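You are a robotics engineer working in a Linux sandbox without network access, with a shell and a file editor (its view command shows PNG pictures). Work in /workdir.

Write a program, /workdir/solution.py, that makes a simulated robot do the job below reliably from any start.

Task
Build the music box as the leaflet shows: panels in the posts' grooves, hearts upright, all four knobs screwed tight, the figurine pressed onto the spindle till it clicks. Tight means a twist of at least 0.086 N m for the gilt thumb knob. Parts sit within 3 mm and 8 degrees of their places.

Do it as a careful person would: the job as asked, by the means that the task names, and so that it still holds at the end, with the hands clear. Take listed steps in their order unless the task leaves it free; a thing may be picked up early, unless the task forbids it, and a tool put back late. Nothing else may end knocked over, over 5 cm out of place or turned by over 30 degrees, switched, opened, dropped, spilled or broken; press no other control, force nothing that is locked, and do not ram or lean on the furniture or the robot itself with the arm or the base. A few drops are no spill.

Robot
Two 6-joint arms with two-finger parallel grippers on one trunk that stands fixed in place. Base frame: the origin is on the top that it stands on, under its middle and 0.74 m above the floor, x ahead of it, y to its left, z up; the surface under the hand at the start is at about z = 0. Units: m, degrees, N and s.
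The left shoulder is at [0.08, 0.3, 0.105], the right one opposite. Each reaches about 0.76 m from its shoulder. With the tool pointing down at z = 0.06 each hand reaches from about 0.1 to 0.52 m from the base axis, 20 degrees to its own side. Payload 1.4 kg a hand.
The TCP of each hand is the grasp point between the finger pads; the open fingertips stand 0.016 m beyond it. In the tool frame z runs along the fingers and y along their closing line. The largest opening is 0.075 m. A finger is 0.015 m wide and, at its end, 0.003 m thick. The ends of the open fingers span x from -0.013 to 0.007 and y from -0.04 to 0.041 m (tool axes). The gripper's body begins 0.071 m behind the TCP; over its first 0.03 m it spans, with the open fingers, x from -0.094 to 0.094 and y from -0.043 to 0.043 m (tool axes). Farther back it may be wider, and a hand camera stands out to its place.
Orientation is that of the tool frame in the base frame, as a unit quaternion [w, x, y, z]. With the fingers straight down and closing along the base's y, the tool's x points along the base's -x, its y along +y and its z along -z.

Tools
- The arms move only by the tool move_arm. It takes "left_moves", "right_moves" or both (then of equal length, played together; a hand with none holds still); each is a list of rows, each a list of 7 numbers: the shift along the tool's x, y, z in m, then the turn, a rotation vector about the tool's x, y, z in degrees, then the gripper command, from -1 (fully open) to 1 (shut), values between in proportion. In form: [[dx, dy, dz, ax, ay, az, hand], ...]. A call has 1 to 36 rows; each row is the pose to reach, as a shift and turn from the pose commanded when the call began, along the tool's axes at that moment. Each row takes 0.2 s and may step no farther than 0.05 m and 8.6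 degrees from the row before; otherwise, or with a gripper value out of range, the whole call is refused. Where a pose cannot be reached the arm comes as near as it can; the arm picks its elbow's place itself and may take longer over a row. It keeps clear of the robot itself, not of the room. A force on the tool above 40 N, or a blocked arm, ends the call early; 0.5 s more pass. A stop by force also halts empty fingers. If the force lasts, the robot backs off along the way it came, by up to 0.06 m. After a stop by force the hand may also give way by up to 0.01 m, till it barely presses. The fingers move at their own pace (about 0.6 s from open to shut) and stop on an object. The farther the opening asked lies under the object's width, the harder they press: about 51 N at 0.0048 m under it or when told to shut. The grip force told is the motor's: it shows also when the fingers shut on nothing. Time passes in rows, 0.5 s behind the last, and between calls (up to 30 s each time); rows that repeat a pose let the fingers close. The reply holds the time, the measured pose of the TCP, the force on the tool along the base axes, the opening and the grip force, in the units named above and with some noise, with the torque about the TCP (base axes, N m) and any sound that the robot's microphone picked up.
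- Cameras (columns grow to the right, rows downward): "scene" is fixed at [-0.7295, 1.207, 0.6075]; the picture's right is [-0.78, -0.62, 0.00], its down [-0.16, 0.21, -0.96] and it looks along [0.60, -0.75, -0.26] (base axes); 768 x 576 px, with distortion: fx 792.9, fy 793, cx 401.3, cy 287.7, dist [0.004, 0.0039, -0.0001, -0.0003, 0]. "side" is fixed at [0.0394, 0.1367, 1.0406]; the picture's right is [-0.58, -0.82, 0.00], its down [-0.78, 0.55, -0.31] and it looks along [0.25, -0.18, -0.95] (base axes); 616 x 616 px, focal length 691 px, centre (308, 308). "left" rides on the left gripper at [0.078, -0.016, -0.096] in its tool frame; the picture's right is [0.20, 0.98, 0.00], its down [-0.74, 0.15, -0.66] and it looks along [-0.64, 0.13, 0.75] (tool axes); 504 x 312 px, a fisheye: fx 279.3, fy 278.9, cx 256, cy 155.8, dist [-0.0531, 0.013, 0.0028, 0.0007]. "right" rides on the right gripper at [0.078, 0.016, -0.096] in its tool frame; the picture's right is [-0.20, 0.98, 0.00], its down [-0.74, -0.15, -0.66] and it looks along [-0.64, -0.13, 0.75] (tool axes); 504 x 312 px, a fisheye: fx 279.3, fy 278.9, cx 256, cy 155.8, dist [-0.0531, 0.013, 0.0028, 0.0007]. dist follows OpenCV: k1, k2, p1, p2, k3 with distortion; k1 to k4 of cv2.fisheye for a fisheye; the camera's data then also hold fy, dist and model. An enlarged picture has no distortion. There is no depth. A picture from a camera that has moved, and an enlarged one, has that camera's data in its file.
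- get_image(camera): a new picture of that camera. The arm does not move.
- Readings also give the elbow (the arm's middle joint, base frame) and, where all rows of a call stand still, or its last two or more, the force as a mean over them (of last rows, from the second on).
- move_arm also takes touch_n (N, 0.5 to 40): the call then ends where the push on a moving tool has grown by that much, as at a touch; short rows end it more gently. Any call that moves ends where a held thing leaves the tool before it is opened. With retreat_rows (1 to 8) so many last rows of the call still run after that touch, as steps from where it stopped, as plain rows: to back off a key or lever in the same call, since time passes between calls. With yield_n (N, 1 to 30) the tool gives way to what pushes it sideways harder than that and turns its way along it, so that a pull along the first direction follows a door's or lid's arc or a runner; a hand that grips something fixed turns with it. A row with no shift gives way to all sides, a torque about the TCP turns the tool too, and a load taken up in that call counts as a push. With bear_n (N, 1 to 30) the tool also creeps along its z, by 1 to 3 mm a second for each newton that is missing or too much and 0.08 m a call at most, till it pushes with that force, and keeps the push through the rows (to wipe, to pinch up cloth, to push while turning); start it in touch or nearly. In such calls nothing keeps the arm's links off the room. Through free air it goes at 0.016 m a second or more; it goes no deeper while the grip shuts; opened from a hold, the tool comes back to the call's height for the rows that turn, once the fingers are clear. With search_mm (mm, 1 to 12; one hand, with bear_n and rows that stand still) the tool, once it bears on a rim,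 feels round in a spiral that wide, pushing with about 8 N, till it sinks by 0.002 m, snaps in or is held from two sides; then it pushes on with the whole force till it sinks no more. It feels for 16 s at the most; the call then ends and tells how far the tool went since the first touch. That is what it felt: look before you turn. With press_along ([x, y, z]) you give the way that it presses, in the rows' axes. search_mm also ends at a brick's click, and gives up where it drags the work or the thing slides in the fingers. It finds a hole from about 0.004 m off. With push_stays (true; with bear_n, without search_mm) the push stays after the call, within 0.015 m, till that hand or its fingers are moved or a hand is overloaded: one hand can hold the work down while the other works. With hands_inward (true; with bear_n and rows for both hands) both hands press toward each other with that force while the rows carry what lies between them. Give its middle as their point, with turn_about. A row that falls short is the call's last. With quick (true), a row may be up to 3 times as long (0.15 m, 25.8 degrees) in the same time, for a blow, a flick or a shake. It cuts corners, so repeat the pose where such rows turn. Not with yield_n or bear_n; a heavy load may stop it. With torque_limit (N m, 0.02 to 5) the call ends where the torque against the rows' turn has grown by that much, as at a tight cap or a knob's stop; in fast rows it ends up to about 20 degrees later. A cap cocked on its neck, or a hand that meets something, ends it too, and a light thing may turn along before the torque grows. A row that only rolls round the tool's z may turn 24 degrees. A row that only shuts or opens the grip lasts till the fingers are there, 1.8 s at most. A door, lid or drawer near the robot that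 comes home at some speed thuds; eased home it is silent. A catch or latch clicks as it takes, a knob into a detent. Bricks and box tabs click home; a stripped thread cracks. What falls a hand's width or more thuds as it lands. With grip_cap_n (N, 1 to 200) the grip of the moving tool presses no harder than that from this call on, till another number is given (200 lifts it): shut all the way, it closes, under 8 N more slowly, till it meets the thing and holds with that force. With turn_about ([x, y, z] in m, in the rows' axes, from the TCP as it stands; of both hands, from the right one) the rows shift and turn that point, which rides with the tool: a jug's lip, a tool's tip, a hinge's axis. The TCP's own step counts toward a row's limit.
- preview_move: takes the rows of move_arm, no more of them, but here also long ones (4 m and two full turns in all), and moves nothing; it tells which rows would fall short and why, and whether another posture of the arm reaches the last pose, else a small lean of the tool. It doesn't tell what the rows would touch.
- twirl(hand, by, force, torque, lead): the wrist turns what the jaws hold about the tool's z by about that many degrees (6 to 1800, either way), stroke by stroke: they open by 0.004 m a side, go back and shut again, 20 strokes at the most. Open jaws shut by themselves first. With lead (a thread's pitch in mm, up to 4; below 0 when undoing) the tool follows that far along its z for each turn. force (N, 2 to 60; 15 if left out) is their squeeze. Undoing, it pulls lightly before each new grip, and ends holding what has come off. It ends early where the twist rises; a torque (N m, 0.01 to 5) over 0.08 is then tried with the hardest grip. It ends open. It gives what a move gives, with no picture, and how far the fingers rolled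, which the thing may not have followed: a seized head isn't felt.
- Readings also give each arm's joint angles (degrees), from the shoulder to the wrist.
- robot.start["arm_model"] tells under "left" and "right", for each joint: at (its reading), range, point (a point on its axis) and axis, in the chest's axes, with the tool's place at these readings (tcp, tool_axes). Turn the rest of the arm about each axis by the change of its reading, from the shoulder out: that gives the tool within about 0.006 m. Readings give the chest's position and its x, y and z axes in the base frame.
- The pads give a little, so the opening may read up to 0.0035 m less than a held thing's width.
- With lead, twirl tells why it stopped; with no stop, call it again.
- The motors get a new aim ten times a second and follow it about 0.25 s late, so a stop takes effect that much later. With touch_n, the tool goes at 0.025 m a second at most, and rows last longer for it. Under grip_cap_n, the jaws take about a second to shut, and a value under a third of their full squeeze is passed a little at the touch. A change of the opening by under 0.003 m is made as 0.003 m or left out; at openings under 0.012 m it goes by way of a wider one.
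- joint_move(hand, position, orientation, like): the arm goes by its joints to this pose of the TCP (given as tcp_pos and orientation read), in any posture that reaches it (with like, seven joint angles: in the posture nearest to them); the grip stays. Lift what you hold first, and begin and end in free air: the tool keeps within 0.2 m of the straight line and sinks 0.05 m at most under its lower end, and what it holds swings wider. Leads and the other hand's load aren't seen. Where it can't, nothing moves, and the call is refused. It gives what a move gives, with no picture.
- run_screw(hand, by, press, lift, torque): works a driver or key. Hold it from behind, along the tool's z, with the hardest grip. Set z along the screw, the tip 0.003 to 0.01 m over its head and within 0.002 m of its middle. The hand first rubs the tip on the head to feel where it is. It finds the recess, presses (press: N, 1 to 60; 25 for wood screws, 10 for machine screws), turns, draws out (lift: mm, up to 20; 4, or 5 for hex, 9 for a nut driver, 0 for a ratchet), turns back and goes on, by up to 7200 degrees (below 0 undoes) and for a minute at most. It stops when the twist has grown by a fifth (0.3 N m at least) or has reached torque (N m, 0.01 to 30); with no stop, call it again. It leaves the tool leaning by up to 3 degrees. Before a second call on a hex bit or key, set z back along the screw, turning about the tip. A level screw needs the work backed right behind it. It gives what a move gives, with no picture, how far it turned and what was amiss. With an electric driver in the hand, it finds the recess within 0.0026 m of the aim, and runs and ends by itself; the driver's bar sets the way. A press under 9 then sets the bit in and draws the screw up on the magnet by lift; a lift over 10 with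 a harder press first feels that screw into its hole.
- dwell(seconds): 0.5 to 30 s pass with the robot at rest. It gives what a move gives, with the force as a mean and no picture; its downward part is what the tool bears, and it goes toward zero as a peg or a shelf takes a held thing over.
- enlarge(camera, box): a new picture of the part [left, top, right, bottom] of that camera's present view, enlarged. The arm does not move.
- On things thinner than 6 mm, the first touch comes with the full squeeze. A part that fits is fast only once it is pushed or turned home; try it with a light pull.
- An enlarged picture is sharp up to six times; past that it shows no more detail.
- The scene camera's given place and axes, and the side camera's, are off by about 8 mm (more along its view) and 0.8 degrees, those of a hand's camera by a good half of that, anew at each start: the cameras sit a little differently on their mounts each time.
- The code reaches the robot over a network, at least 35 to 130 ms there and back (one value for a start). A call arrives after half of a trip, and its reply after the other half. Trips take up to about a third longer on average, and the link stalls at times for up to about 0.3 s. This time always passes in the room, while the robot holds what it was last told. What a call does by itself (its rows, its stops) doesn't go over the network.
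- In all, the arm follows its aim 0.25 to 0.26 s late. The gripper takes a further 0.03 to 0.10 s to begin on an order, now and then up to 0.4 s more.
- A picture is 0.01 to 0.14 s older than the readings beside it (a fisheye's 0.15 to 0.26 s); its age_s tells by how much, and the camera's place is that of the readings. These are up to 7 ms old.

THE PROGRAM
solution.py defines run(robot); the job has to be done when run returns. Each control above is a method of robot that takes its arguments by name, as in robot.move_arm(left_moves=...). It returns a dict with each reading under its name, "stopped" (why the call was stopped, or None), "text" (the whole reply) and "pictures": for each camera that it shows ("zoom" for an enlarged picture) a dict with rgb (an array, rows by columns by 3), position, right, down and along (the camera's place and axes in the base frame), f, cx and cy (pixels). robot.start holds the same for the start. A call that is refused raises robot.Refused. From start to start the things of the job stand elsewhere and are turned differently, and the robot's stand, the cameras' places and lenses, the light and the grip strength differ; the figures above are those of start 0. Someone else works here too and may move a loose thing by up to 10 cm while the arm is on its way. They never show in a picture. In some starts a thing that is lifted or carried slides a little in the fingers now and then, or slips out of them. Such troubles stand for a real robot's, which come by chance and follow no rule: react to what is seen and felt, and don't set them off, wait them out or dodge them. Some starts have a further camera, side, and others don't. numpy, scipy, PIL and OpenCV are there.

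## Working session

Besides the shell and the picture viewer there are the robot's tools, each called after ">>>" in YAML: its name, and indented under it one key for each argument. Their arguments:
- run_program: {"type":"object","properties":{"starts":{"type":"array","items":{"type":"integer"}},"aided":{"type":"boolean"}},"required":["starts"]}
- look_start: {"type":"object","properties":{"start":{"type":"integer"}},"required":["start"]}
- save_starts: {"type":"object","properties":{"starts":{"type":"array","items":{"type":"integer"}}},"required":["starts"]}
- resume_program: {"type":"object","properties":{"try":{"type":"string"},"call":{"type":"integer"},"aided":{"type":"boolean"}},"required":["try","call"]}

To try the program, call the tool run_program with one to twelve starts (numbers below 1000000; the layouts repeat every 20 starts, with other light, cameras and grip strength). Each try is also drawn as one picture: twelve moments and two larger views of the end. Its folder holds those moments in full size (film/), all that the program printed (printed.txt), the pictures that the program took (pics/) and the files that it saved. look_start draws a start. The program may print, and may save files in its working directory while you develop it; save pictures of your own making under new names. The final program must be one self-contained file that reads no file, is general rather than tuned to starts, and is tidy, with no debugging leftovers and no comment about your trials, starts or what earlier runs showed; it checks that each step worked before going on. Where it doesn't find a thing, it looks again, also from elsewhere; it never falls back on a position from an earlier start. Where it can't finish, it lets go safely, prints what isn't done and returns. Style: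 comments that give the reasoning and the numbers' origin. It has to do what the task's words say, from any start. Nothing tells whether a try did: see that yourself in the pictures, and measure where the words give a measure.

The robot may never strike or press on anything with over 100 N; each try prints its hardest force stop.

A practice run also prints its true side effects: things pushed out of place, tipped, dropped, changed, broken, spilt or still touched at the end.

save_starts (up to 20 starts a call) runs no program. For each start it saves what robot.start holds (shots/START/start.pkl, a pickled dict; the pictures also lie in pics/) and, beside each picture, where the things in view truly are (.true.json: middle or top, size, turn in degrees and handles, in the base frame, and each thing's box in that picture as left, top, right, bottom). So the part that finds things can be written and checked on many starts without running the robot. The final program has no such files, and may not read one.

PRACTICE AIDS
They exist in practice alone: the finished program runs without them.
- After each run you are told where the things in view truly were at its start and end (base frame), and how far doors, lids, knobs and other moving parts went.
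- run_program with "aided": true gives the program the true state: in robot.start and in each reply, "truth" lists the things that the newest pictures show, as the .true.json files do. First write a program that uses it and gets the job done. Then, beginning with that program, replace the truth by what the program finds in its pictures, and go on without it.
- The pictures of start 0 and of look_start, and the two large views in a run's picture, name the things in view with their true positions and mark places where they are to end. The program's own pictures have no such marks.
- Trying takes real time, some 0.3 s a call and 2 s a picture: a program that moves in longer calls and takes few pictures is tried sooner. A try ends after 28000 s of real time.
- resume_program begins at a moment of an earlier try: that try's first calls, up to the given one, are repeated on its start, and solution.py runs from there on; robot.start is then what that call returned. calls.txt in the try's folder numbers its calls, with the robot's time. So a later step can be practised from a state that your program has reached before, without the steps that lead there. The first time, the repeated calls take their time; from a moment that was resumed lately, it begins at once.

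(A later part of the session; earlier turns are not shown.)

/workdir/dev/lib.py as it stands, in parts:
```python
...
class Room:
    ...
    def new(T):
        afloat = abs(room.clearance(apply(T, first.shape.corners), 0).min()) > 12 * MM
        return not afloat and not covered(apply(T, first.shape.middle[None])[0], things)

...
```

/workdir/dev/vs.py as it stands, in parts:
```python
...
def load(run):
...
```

View /workdir/runs/050_start95/film.png

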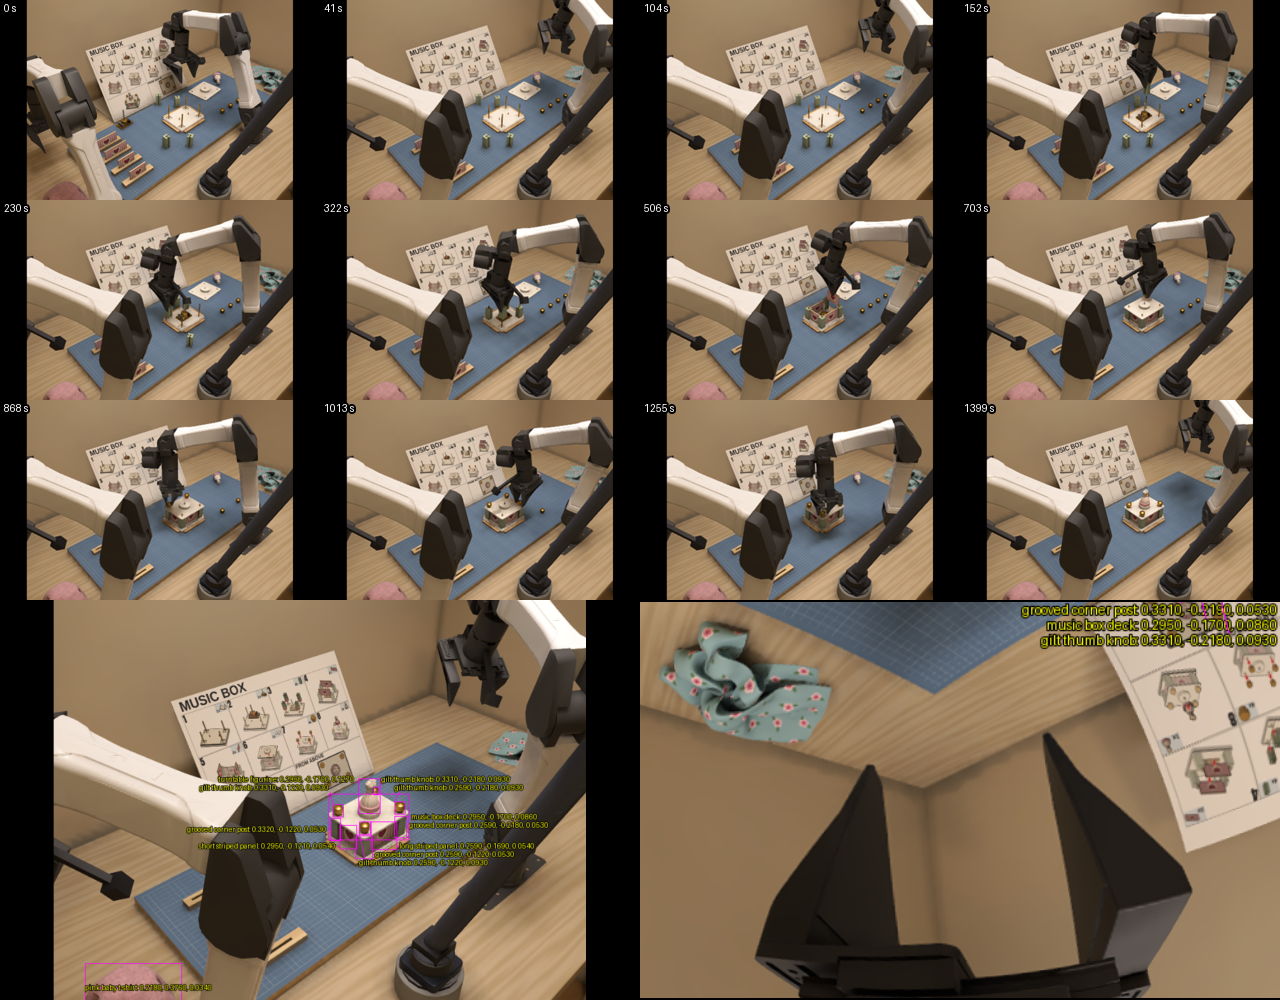

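View /workdir/runs/050_start89/film.png

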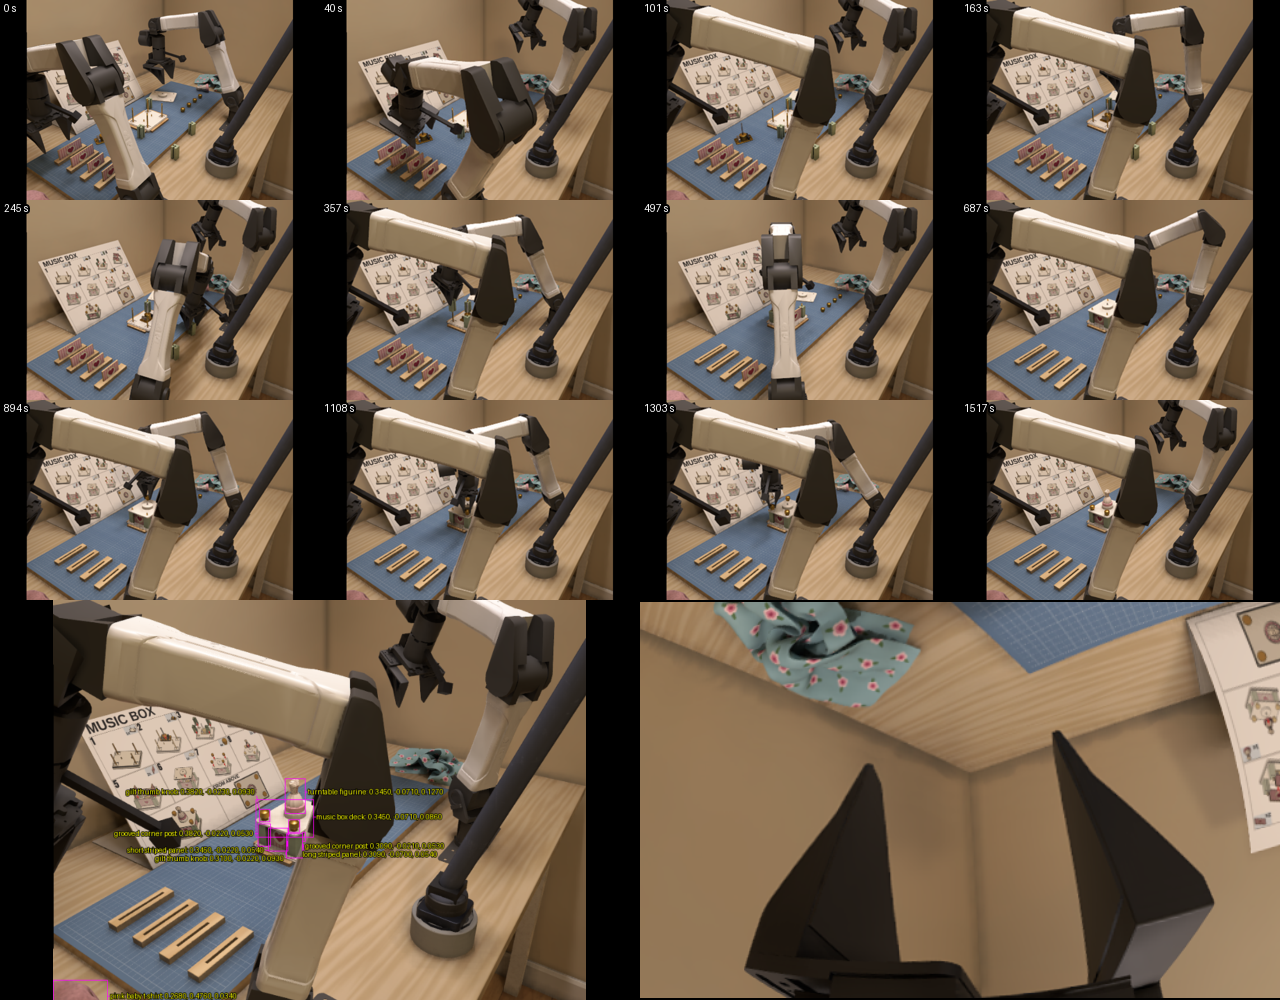

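```bash
cd /workdir && python3 - <<'E'
import json,glob,os,numpy as np
from PIL import Image,ImageDraw
def proj(j,p):
    d=np.array(p)-j['position']; z=d@j['along']
    return (j['cx']+j['f']*(d@j['right'])/z, j['cy']+j['f']*(d@j['down'])/z, z)
rows=[]
for f in sorted(glob.glob('runs/050_start73/pics/*_zoom.json')):
    j=json.load(open(f)); im=Image.open(f[:-4]+'png'); u,v,z=proj(j,[0.382,-0.072,0.053])
    n=int(os.path.basename(f)[:3])
    if z>0 and 0<u<im.width and 0<v<im.height and 230<n<460: rows.append((n,round(u),round(v),round(z,3),im.size,j['position']))
for r in rows: print(r)
E
```

```text
(234, 446, 182, np.float64(0.134), (504, 504), [0.2971, 0.0122, 0.1867])
(252, 418, 273, np.float64(0.179), (504, 504), [0.2109, -0.0782, 0.179])
(253, 384, 367, np.float64(0.179), (504, 504), [0.2109, -0.0783, 0.179])
(255, 139, 404, np.float64(0.391), (504, 504), [0.4058, 0.3211, 0.1203])
(260, 115, 376, np.float64(0.383), (504, 504), [0.4057, 0.3176, 0.0896])
(265, 309, 104, np.float64(0.111), (504, 504), [0.3696, 0.0139, 0.1729])
(283, 284, 136, np.float64(0.104), (504, 504), [0.3723, 0.0151, 0.1374])
(285, 405, 182, np.float64(0.124), (504, 504), [0.2648, -0.0516, 0.158])
(286, 372, 168, np.float64(0.125), (504, 504), [0.2647, -0.0516, 0.158])
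(297, 219, 89, np.float64(0.197), (504, 504), [0.2171, -0.0469, 0.1855])
(298, 237, 232, np.float64(0.197), (504, 504), [0.2171, -0.0469, 0.1855])
(315, 257, 323, np.float64(0.186), (504, 504), [0.2204, -0.0486, 0.1507])
(328, 395, 213, np.float64(0.186), (504, 504), [0.2336, -0.1471, 0.2058])
(352, 329, 297, np.float64(0.242), (504, 504), [0.2752, -0.2682, 0.1745])
(353, 290, 420, np.float64(0.242), (504, 504), [0.2752, -0.2682, 0.1745])
(364, 301, 242, np.float64(0.222), (504, 504), [0.2514, -0.1449, 0.2231])
(365, 289, 306, np.float64(0.222), (504, 504), [0.2514, -0.1449, 0.2231])
(377, 307, 290, np.float64(0.214), (504, 504), [0.2535, -0.1464, 0.2143])
(388, 158, 345, np.float64(0.245), (504, 504), [0.313, -0.2712, 0.2012])
```

```bash
cd /workdir && python3 - <<'E'
from PIL import Image,ImageDraw
items=[('73','297'),('73','328'),('73','352'),('73','364'),('73','388'),('73','771'),('77','881'),('77','882'),('77','878')]
W=Image.new('RGB',(504*3,504*3))
for i,(s,n) in enumerate(items):
    im=Image.open(f'runs/050_start{s}/pics/{n}_zoom.png').convert('RGB').resize((504,504))
    ImageDraw.Draw(im).text((6,6),f'{s}:{n}',fill=(255,255,0))
    W.paste(im,(504*(i%3),504*(i//3)))
W.save('dev/check_050.png')
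E
```

```text
(no output)
```

View /workdir/dev/check_050.png

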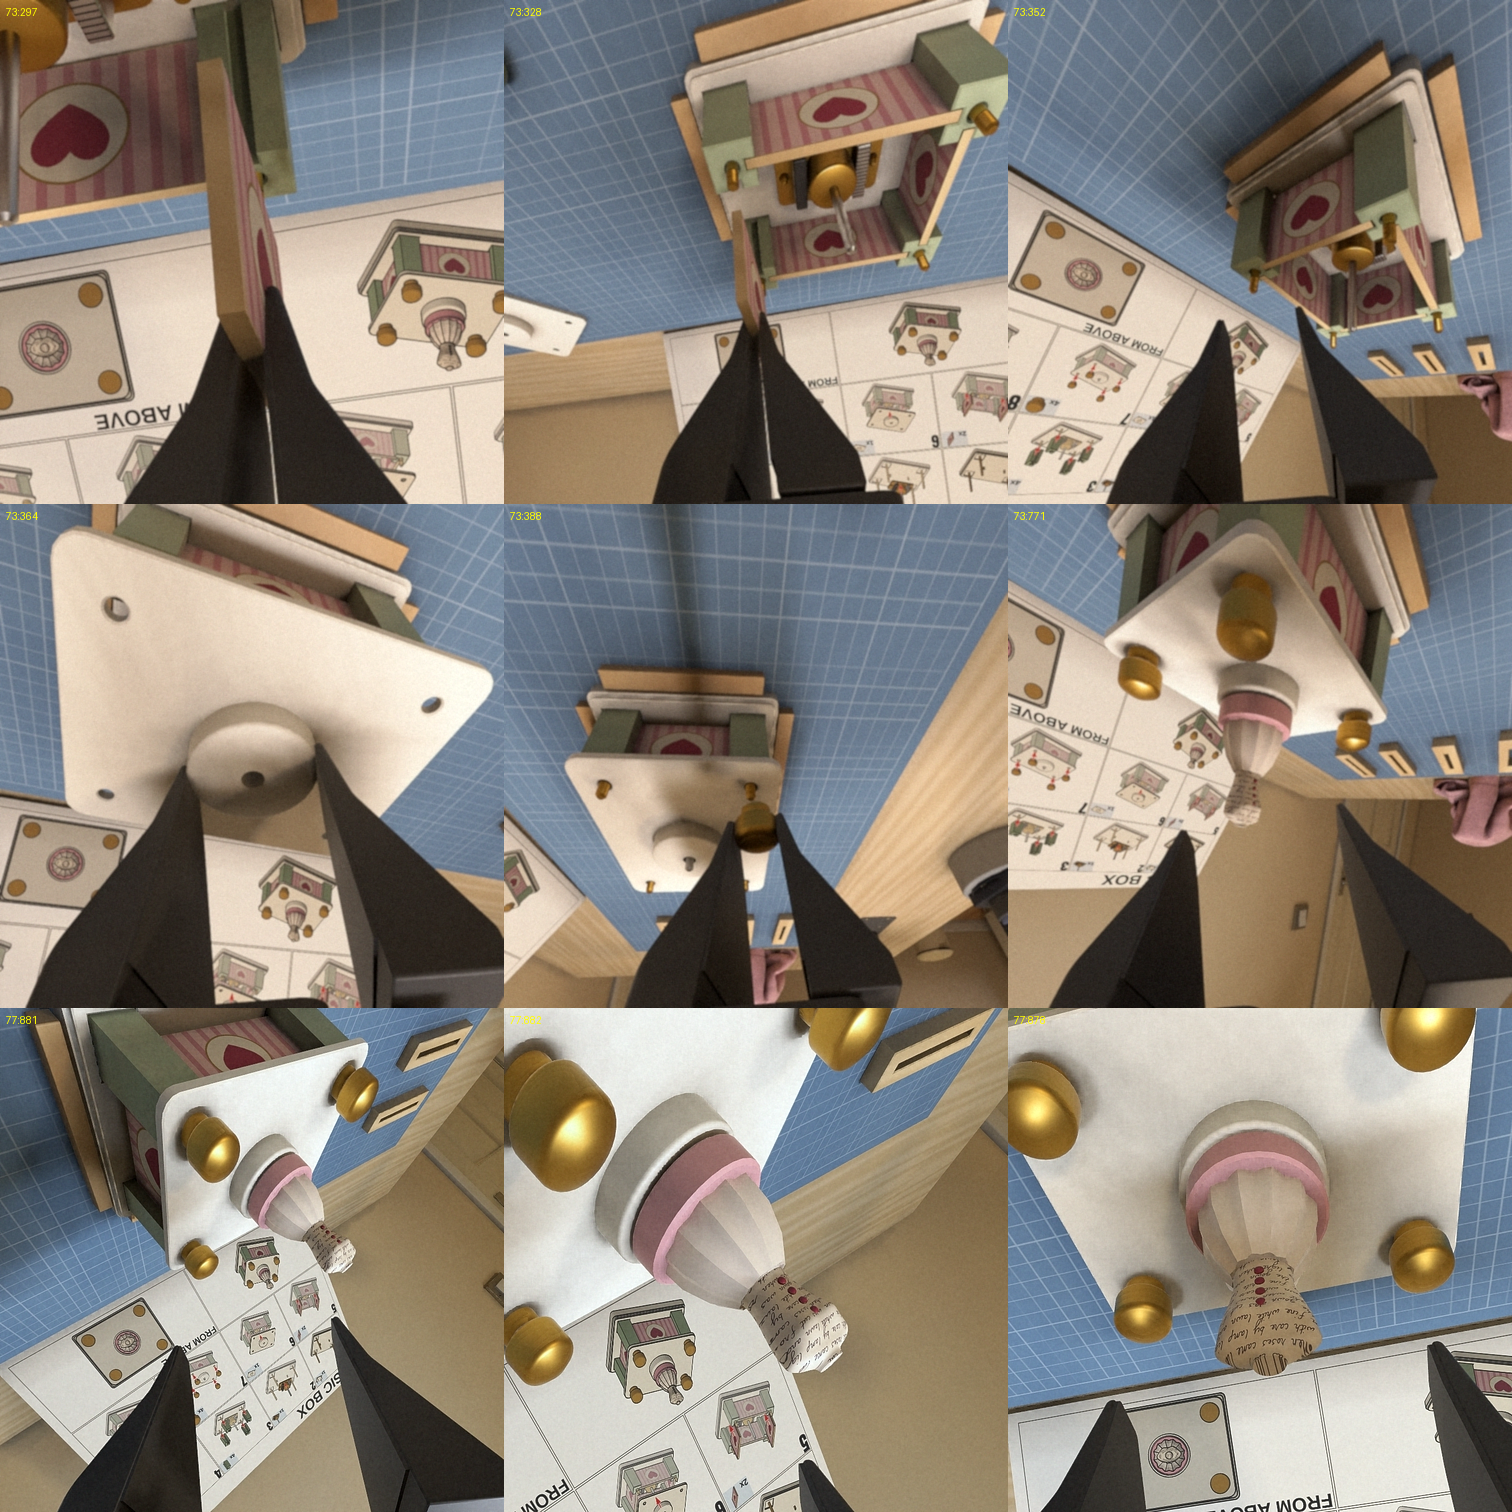

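```bash
cd /workdir && for d in runs/049_* runs/050_*; do cmp -s $d/solution.py solution.py && echo "$d same: $(tr '\n' '|' < $d/printed.txt)"; done; echo; grep -nE "open\(|pickle|imwrite|imread|np\.load|np\.save|truth|DEV|TODO|debug" solution.py; echo ---; grep -niE "#.*(trial|\btry [0-9]|start [0-9]|earlier run|run [0-9])" solution.py; echo ---; grep -nE "^(import|from) " solution.py; grep -n "print(" solution.py; grep -niE "0\.086|0\.16\b" solution.py | head
```

```text
runs/049_start60 same: The music box is built.|
runs/049_start63 same: Setback: the fingers missed the deck|Setback: the figurine has shifted in the fingers|The music box is built.|
runs/049_start71 same: The music box is built.|
runs/049_start82 same: The music box is built.|
runs/049_start88 same: Setback: the fingers missed the figurine|Setback: the fingers missed the figurine|Setback: the fingers missed the figurine|Setback: the figurine is not seen where it was|The music box is built.|
runs/049_start96 same: The music box is built.|
runs/050_start73 same: The music box is built.|
runs/050_start77 same: Setback: the left arm stopped: it fell short|Setback: the post is not seen where it was|Setback: the figurine is not seen where it was|The music box is built.|
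runs/050_start89 same: The music box is built.|
runs/050_start95 same: The music box is built.|

---
---
18:import contextlib
19:import functools
20:import itertools
22:import cv2
23:import numpy as np
24:from scipy.spatial.transform import Rotation
2434:                print('Setback:', trouble)
2459:    print('The music box is built.' if done else 'Not built in: ' + ', '.join(undone))
343:SCATTER = np.array([0.06, 0.16, 0.26, 0.19, 0.09, 0.14]) * DEG
1876:# is good to about 0.06 N m, so a limit of 0.16 proves the 0.086 N m that count as tight.
1877:LIGHT_GRIP, FIRM_GRIP, TWIST = 20, 35, 0.16
```

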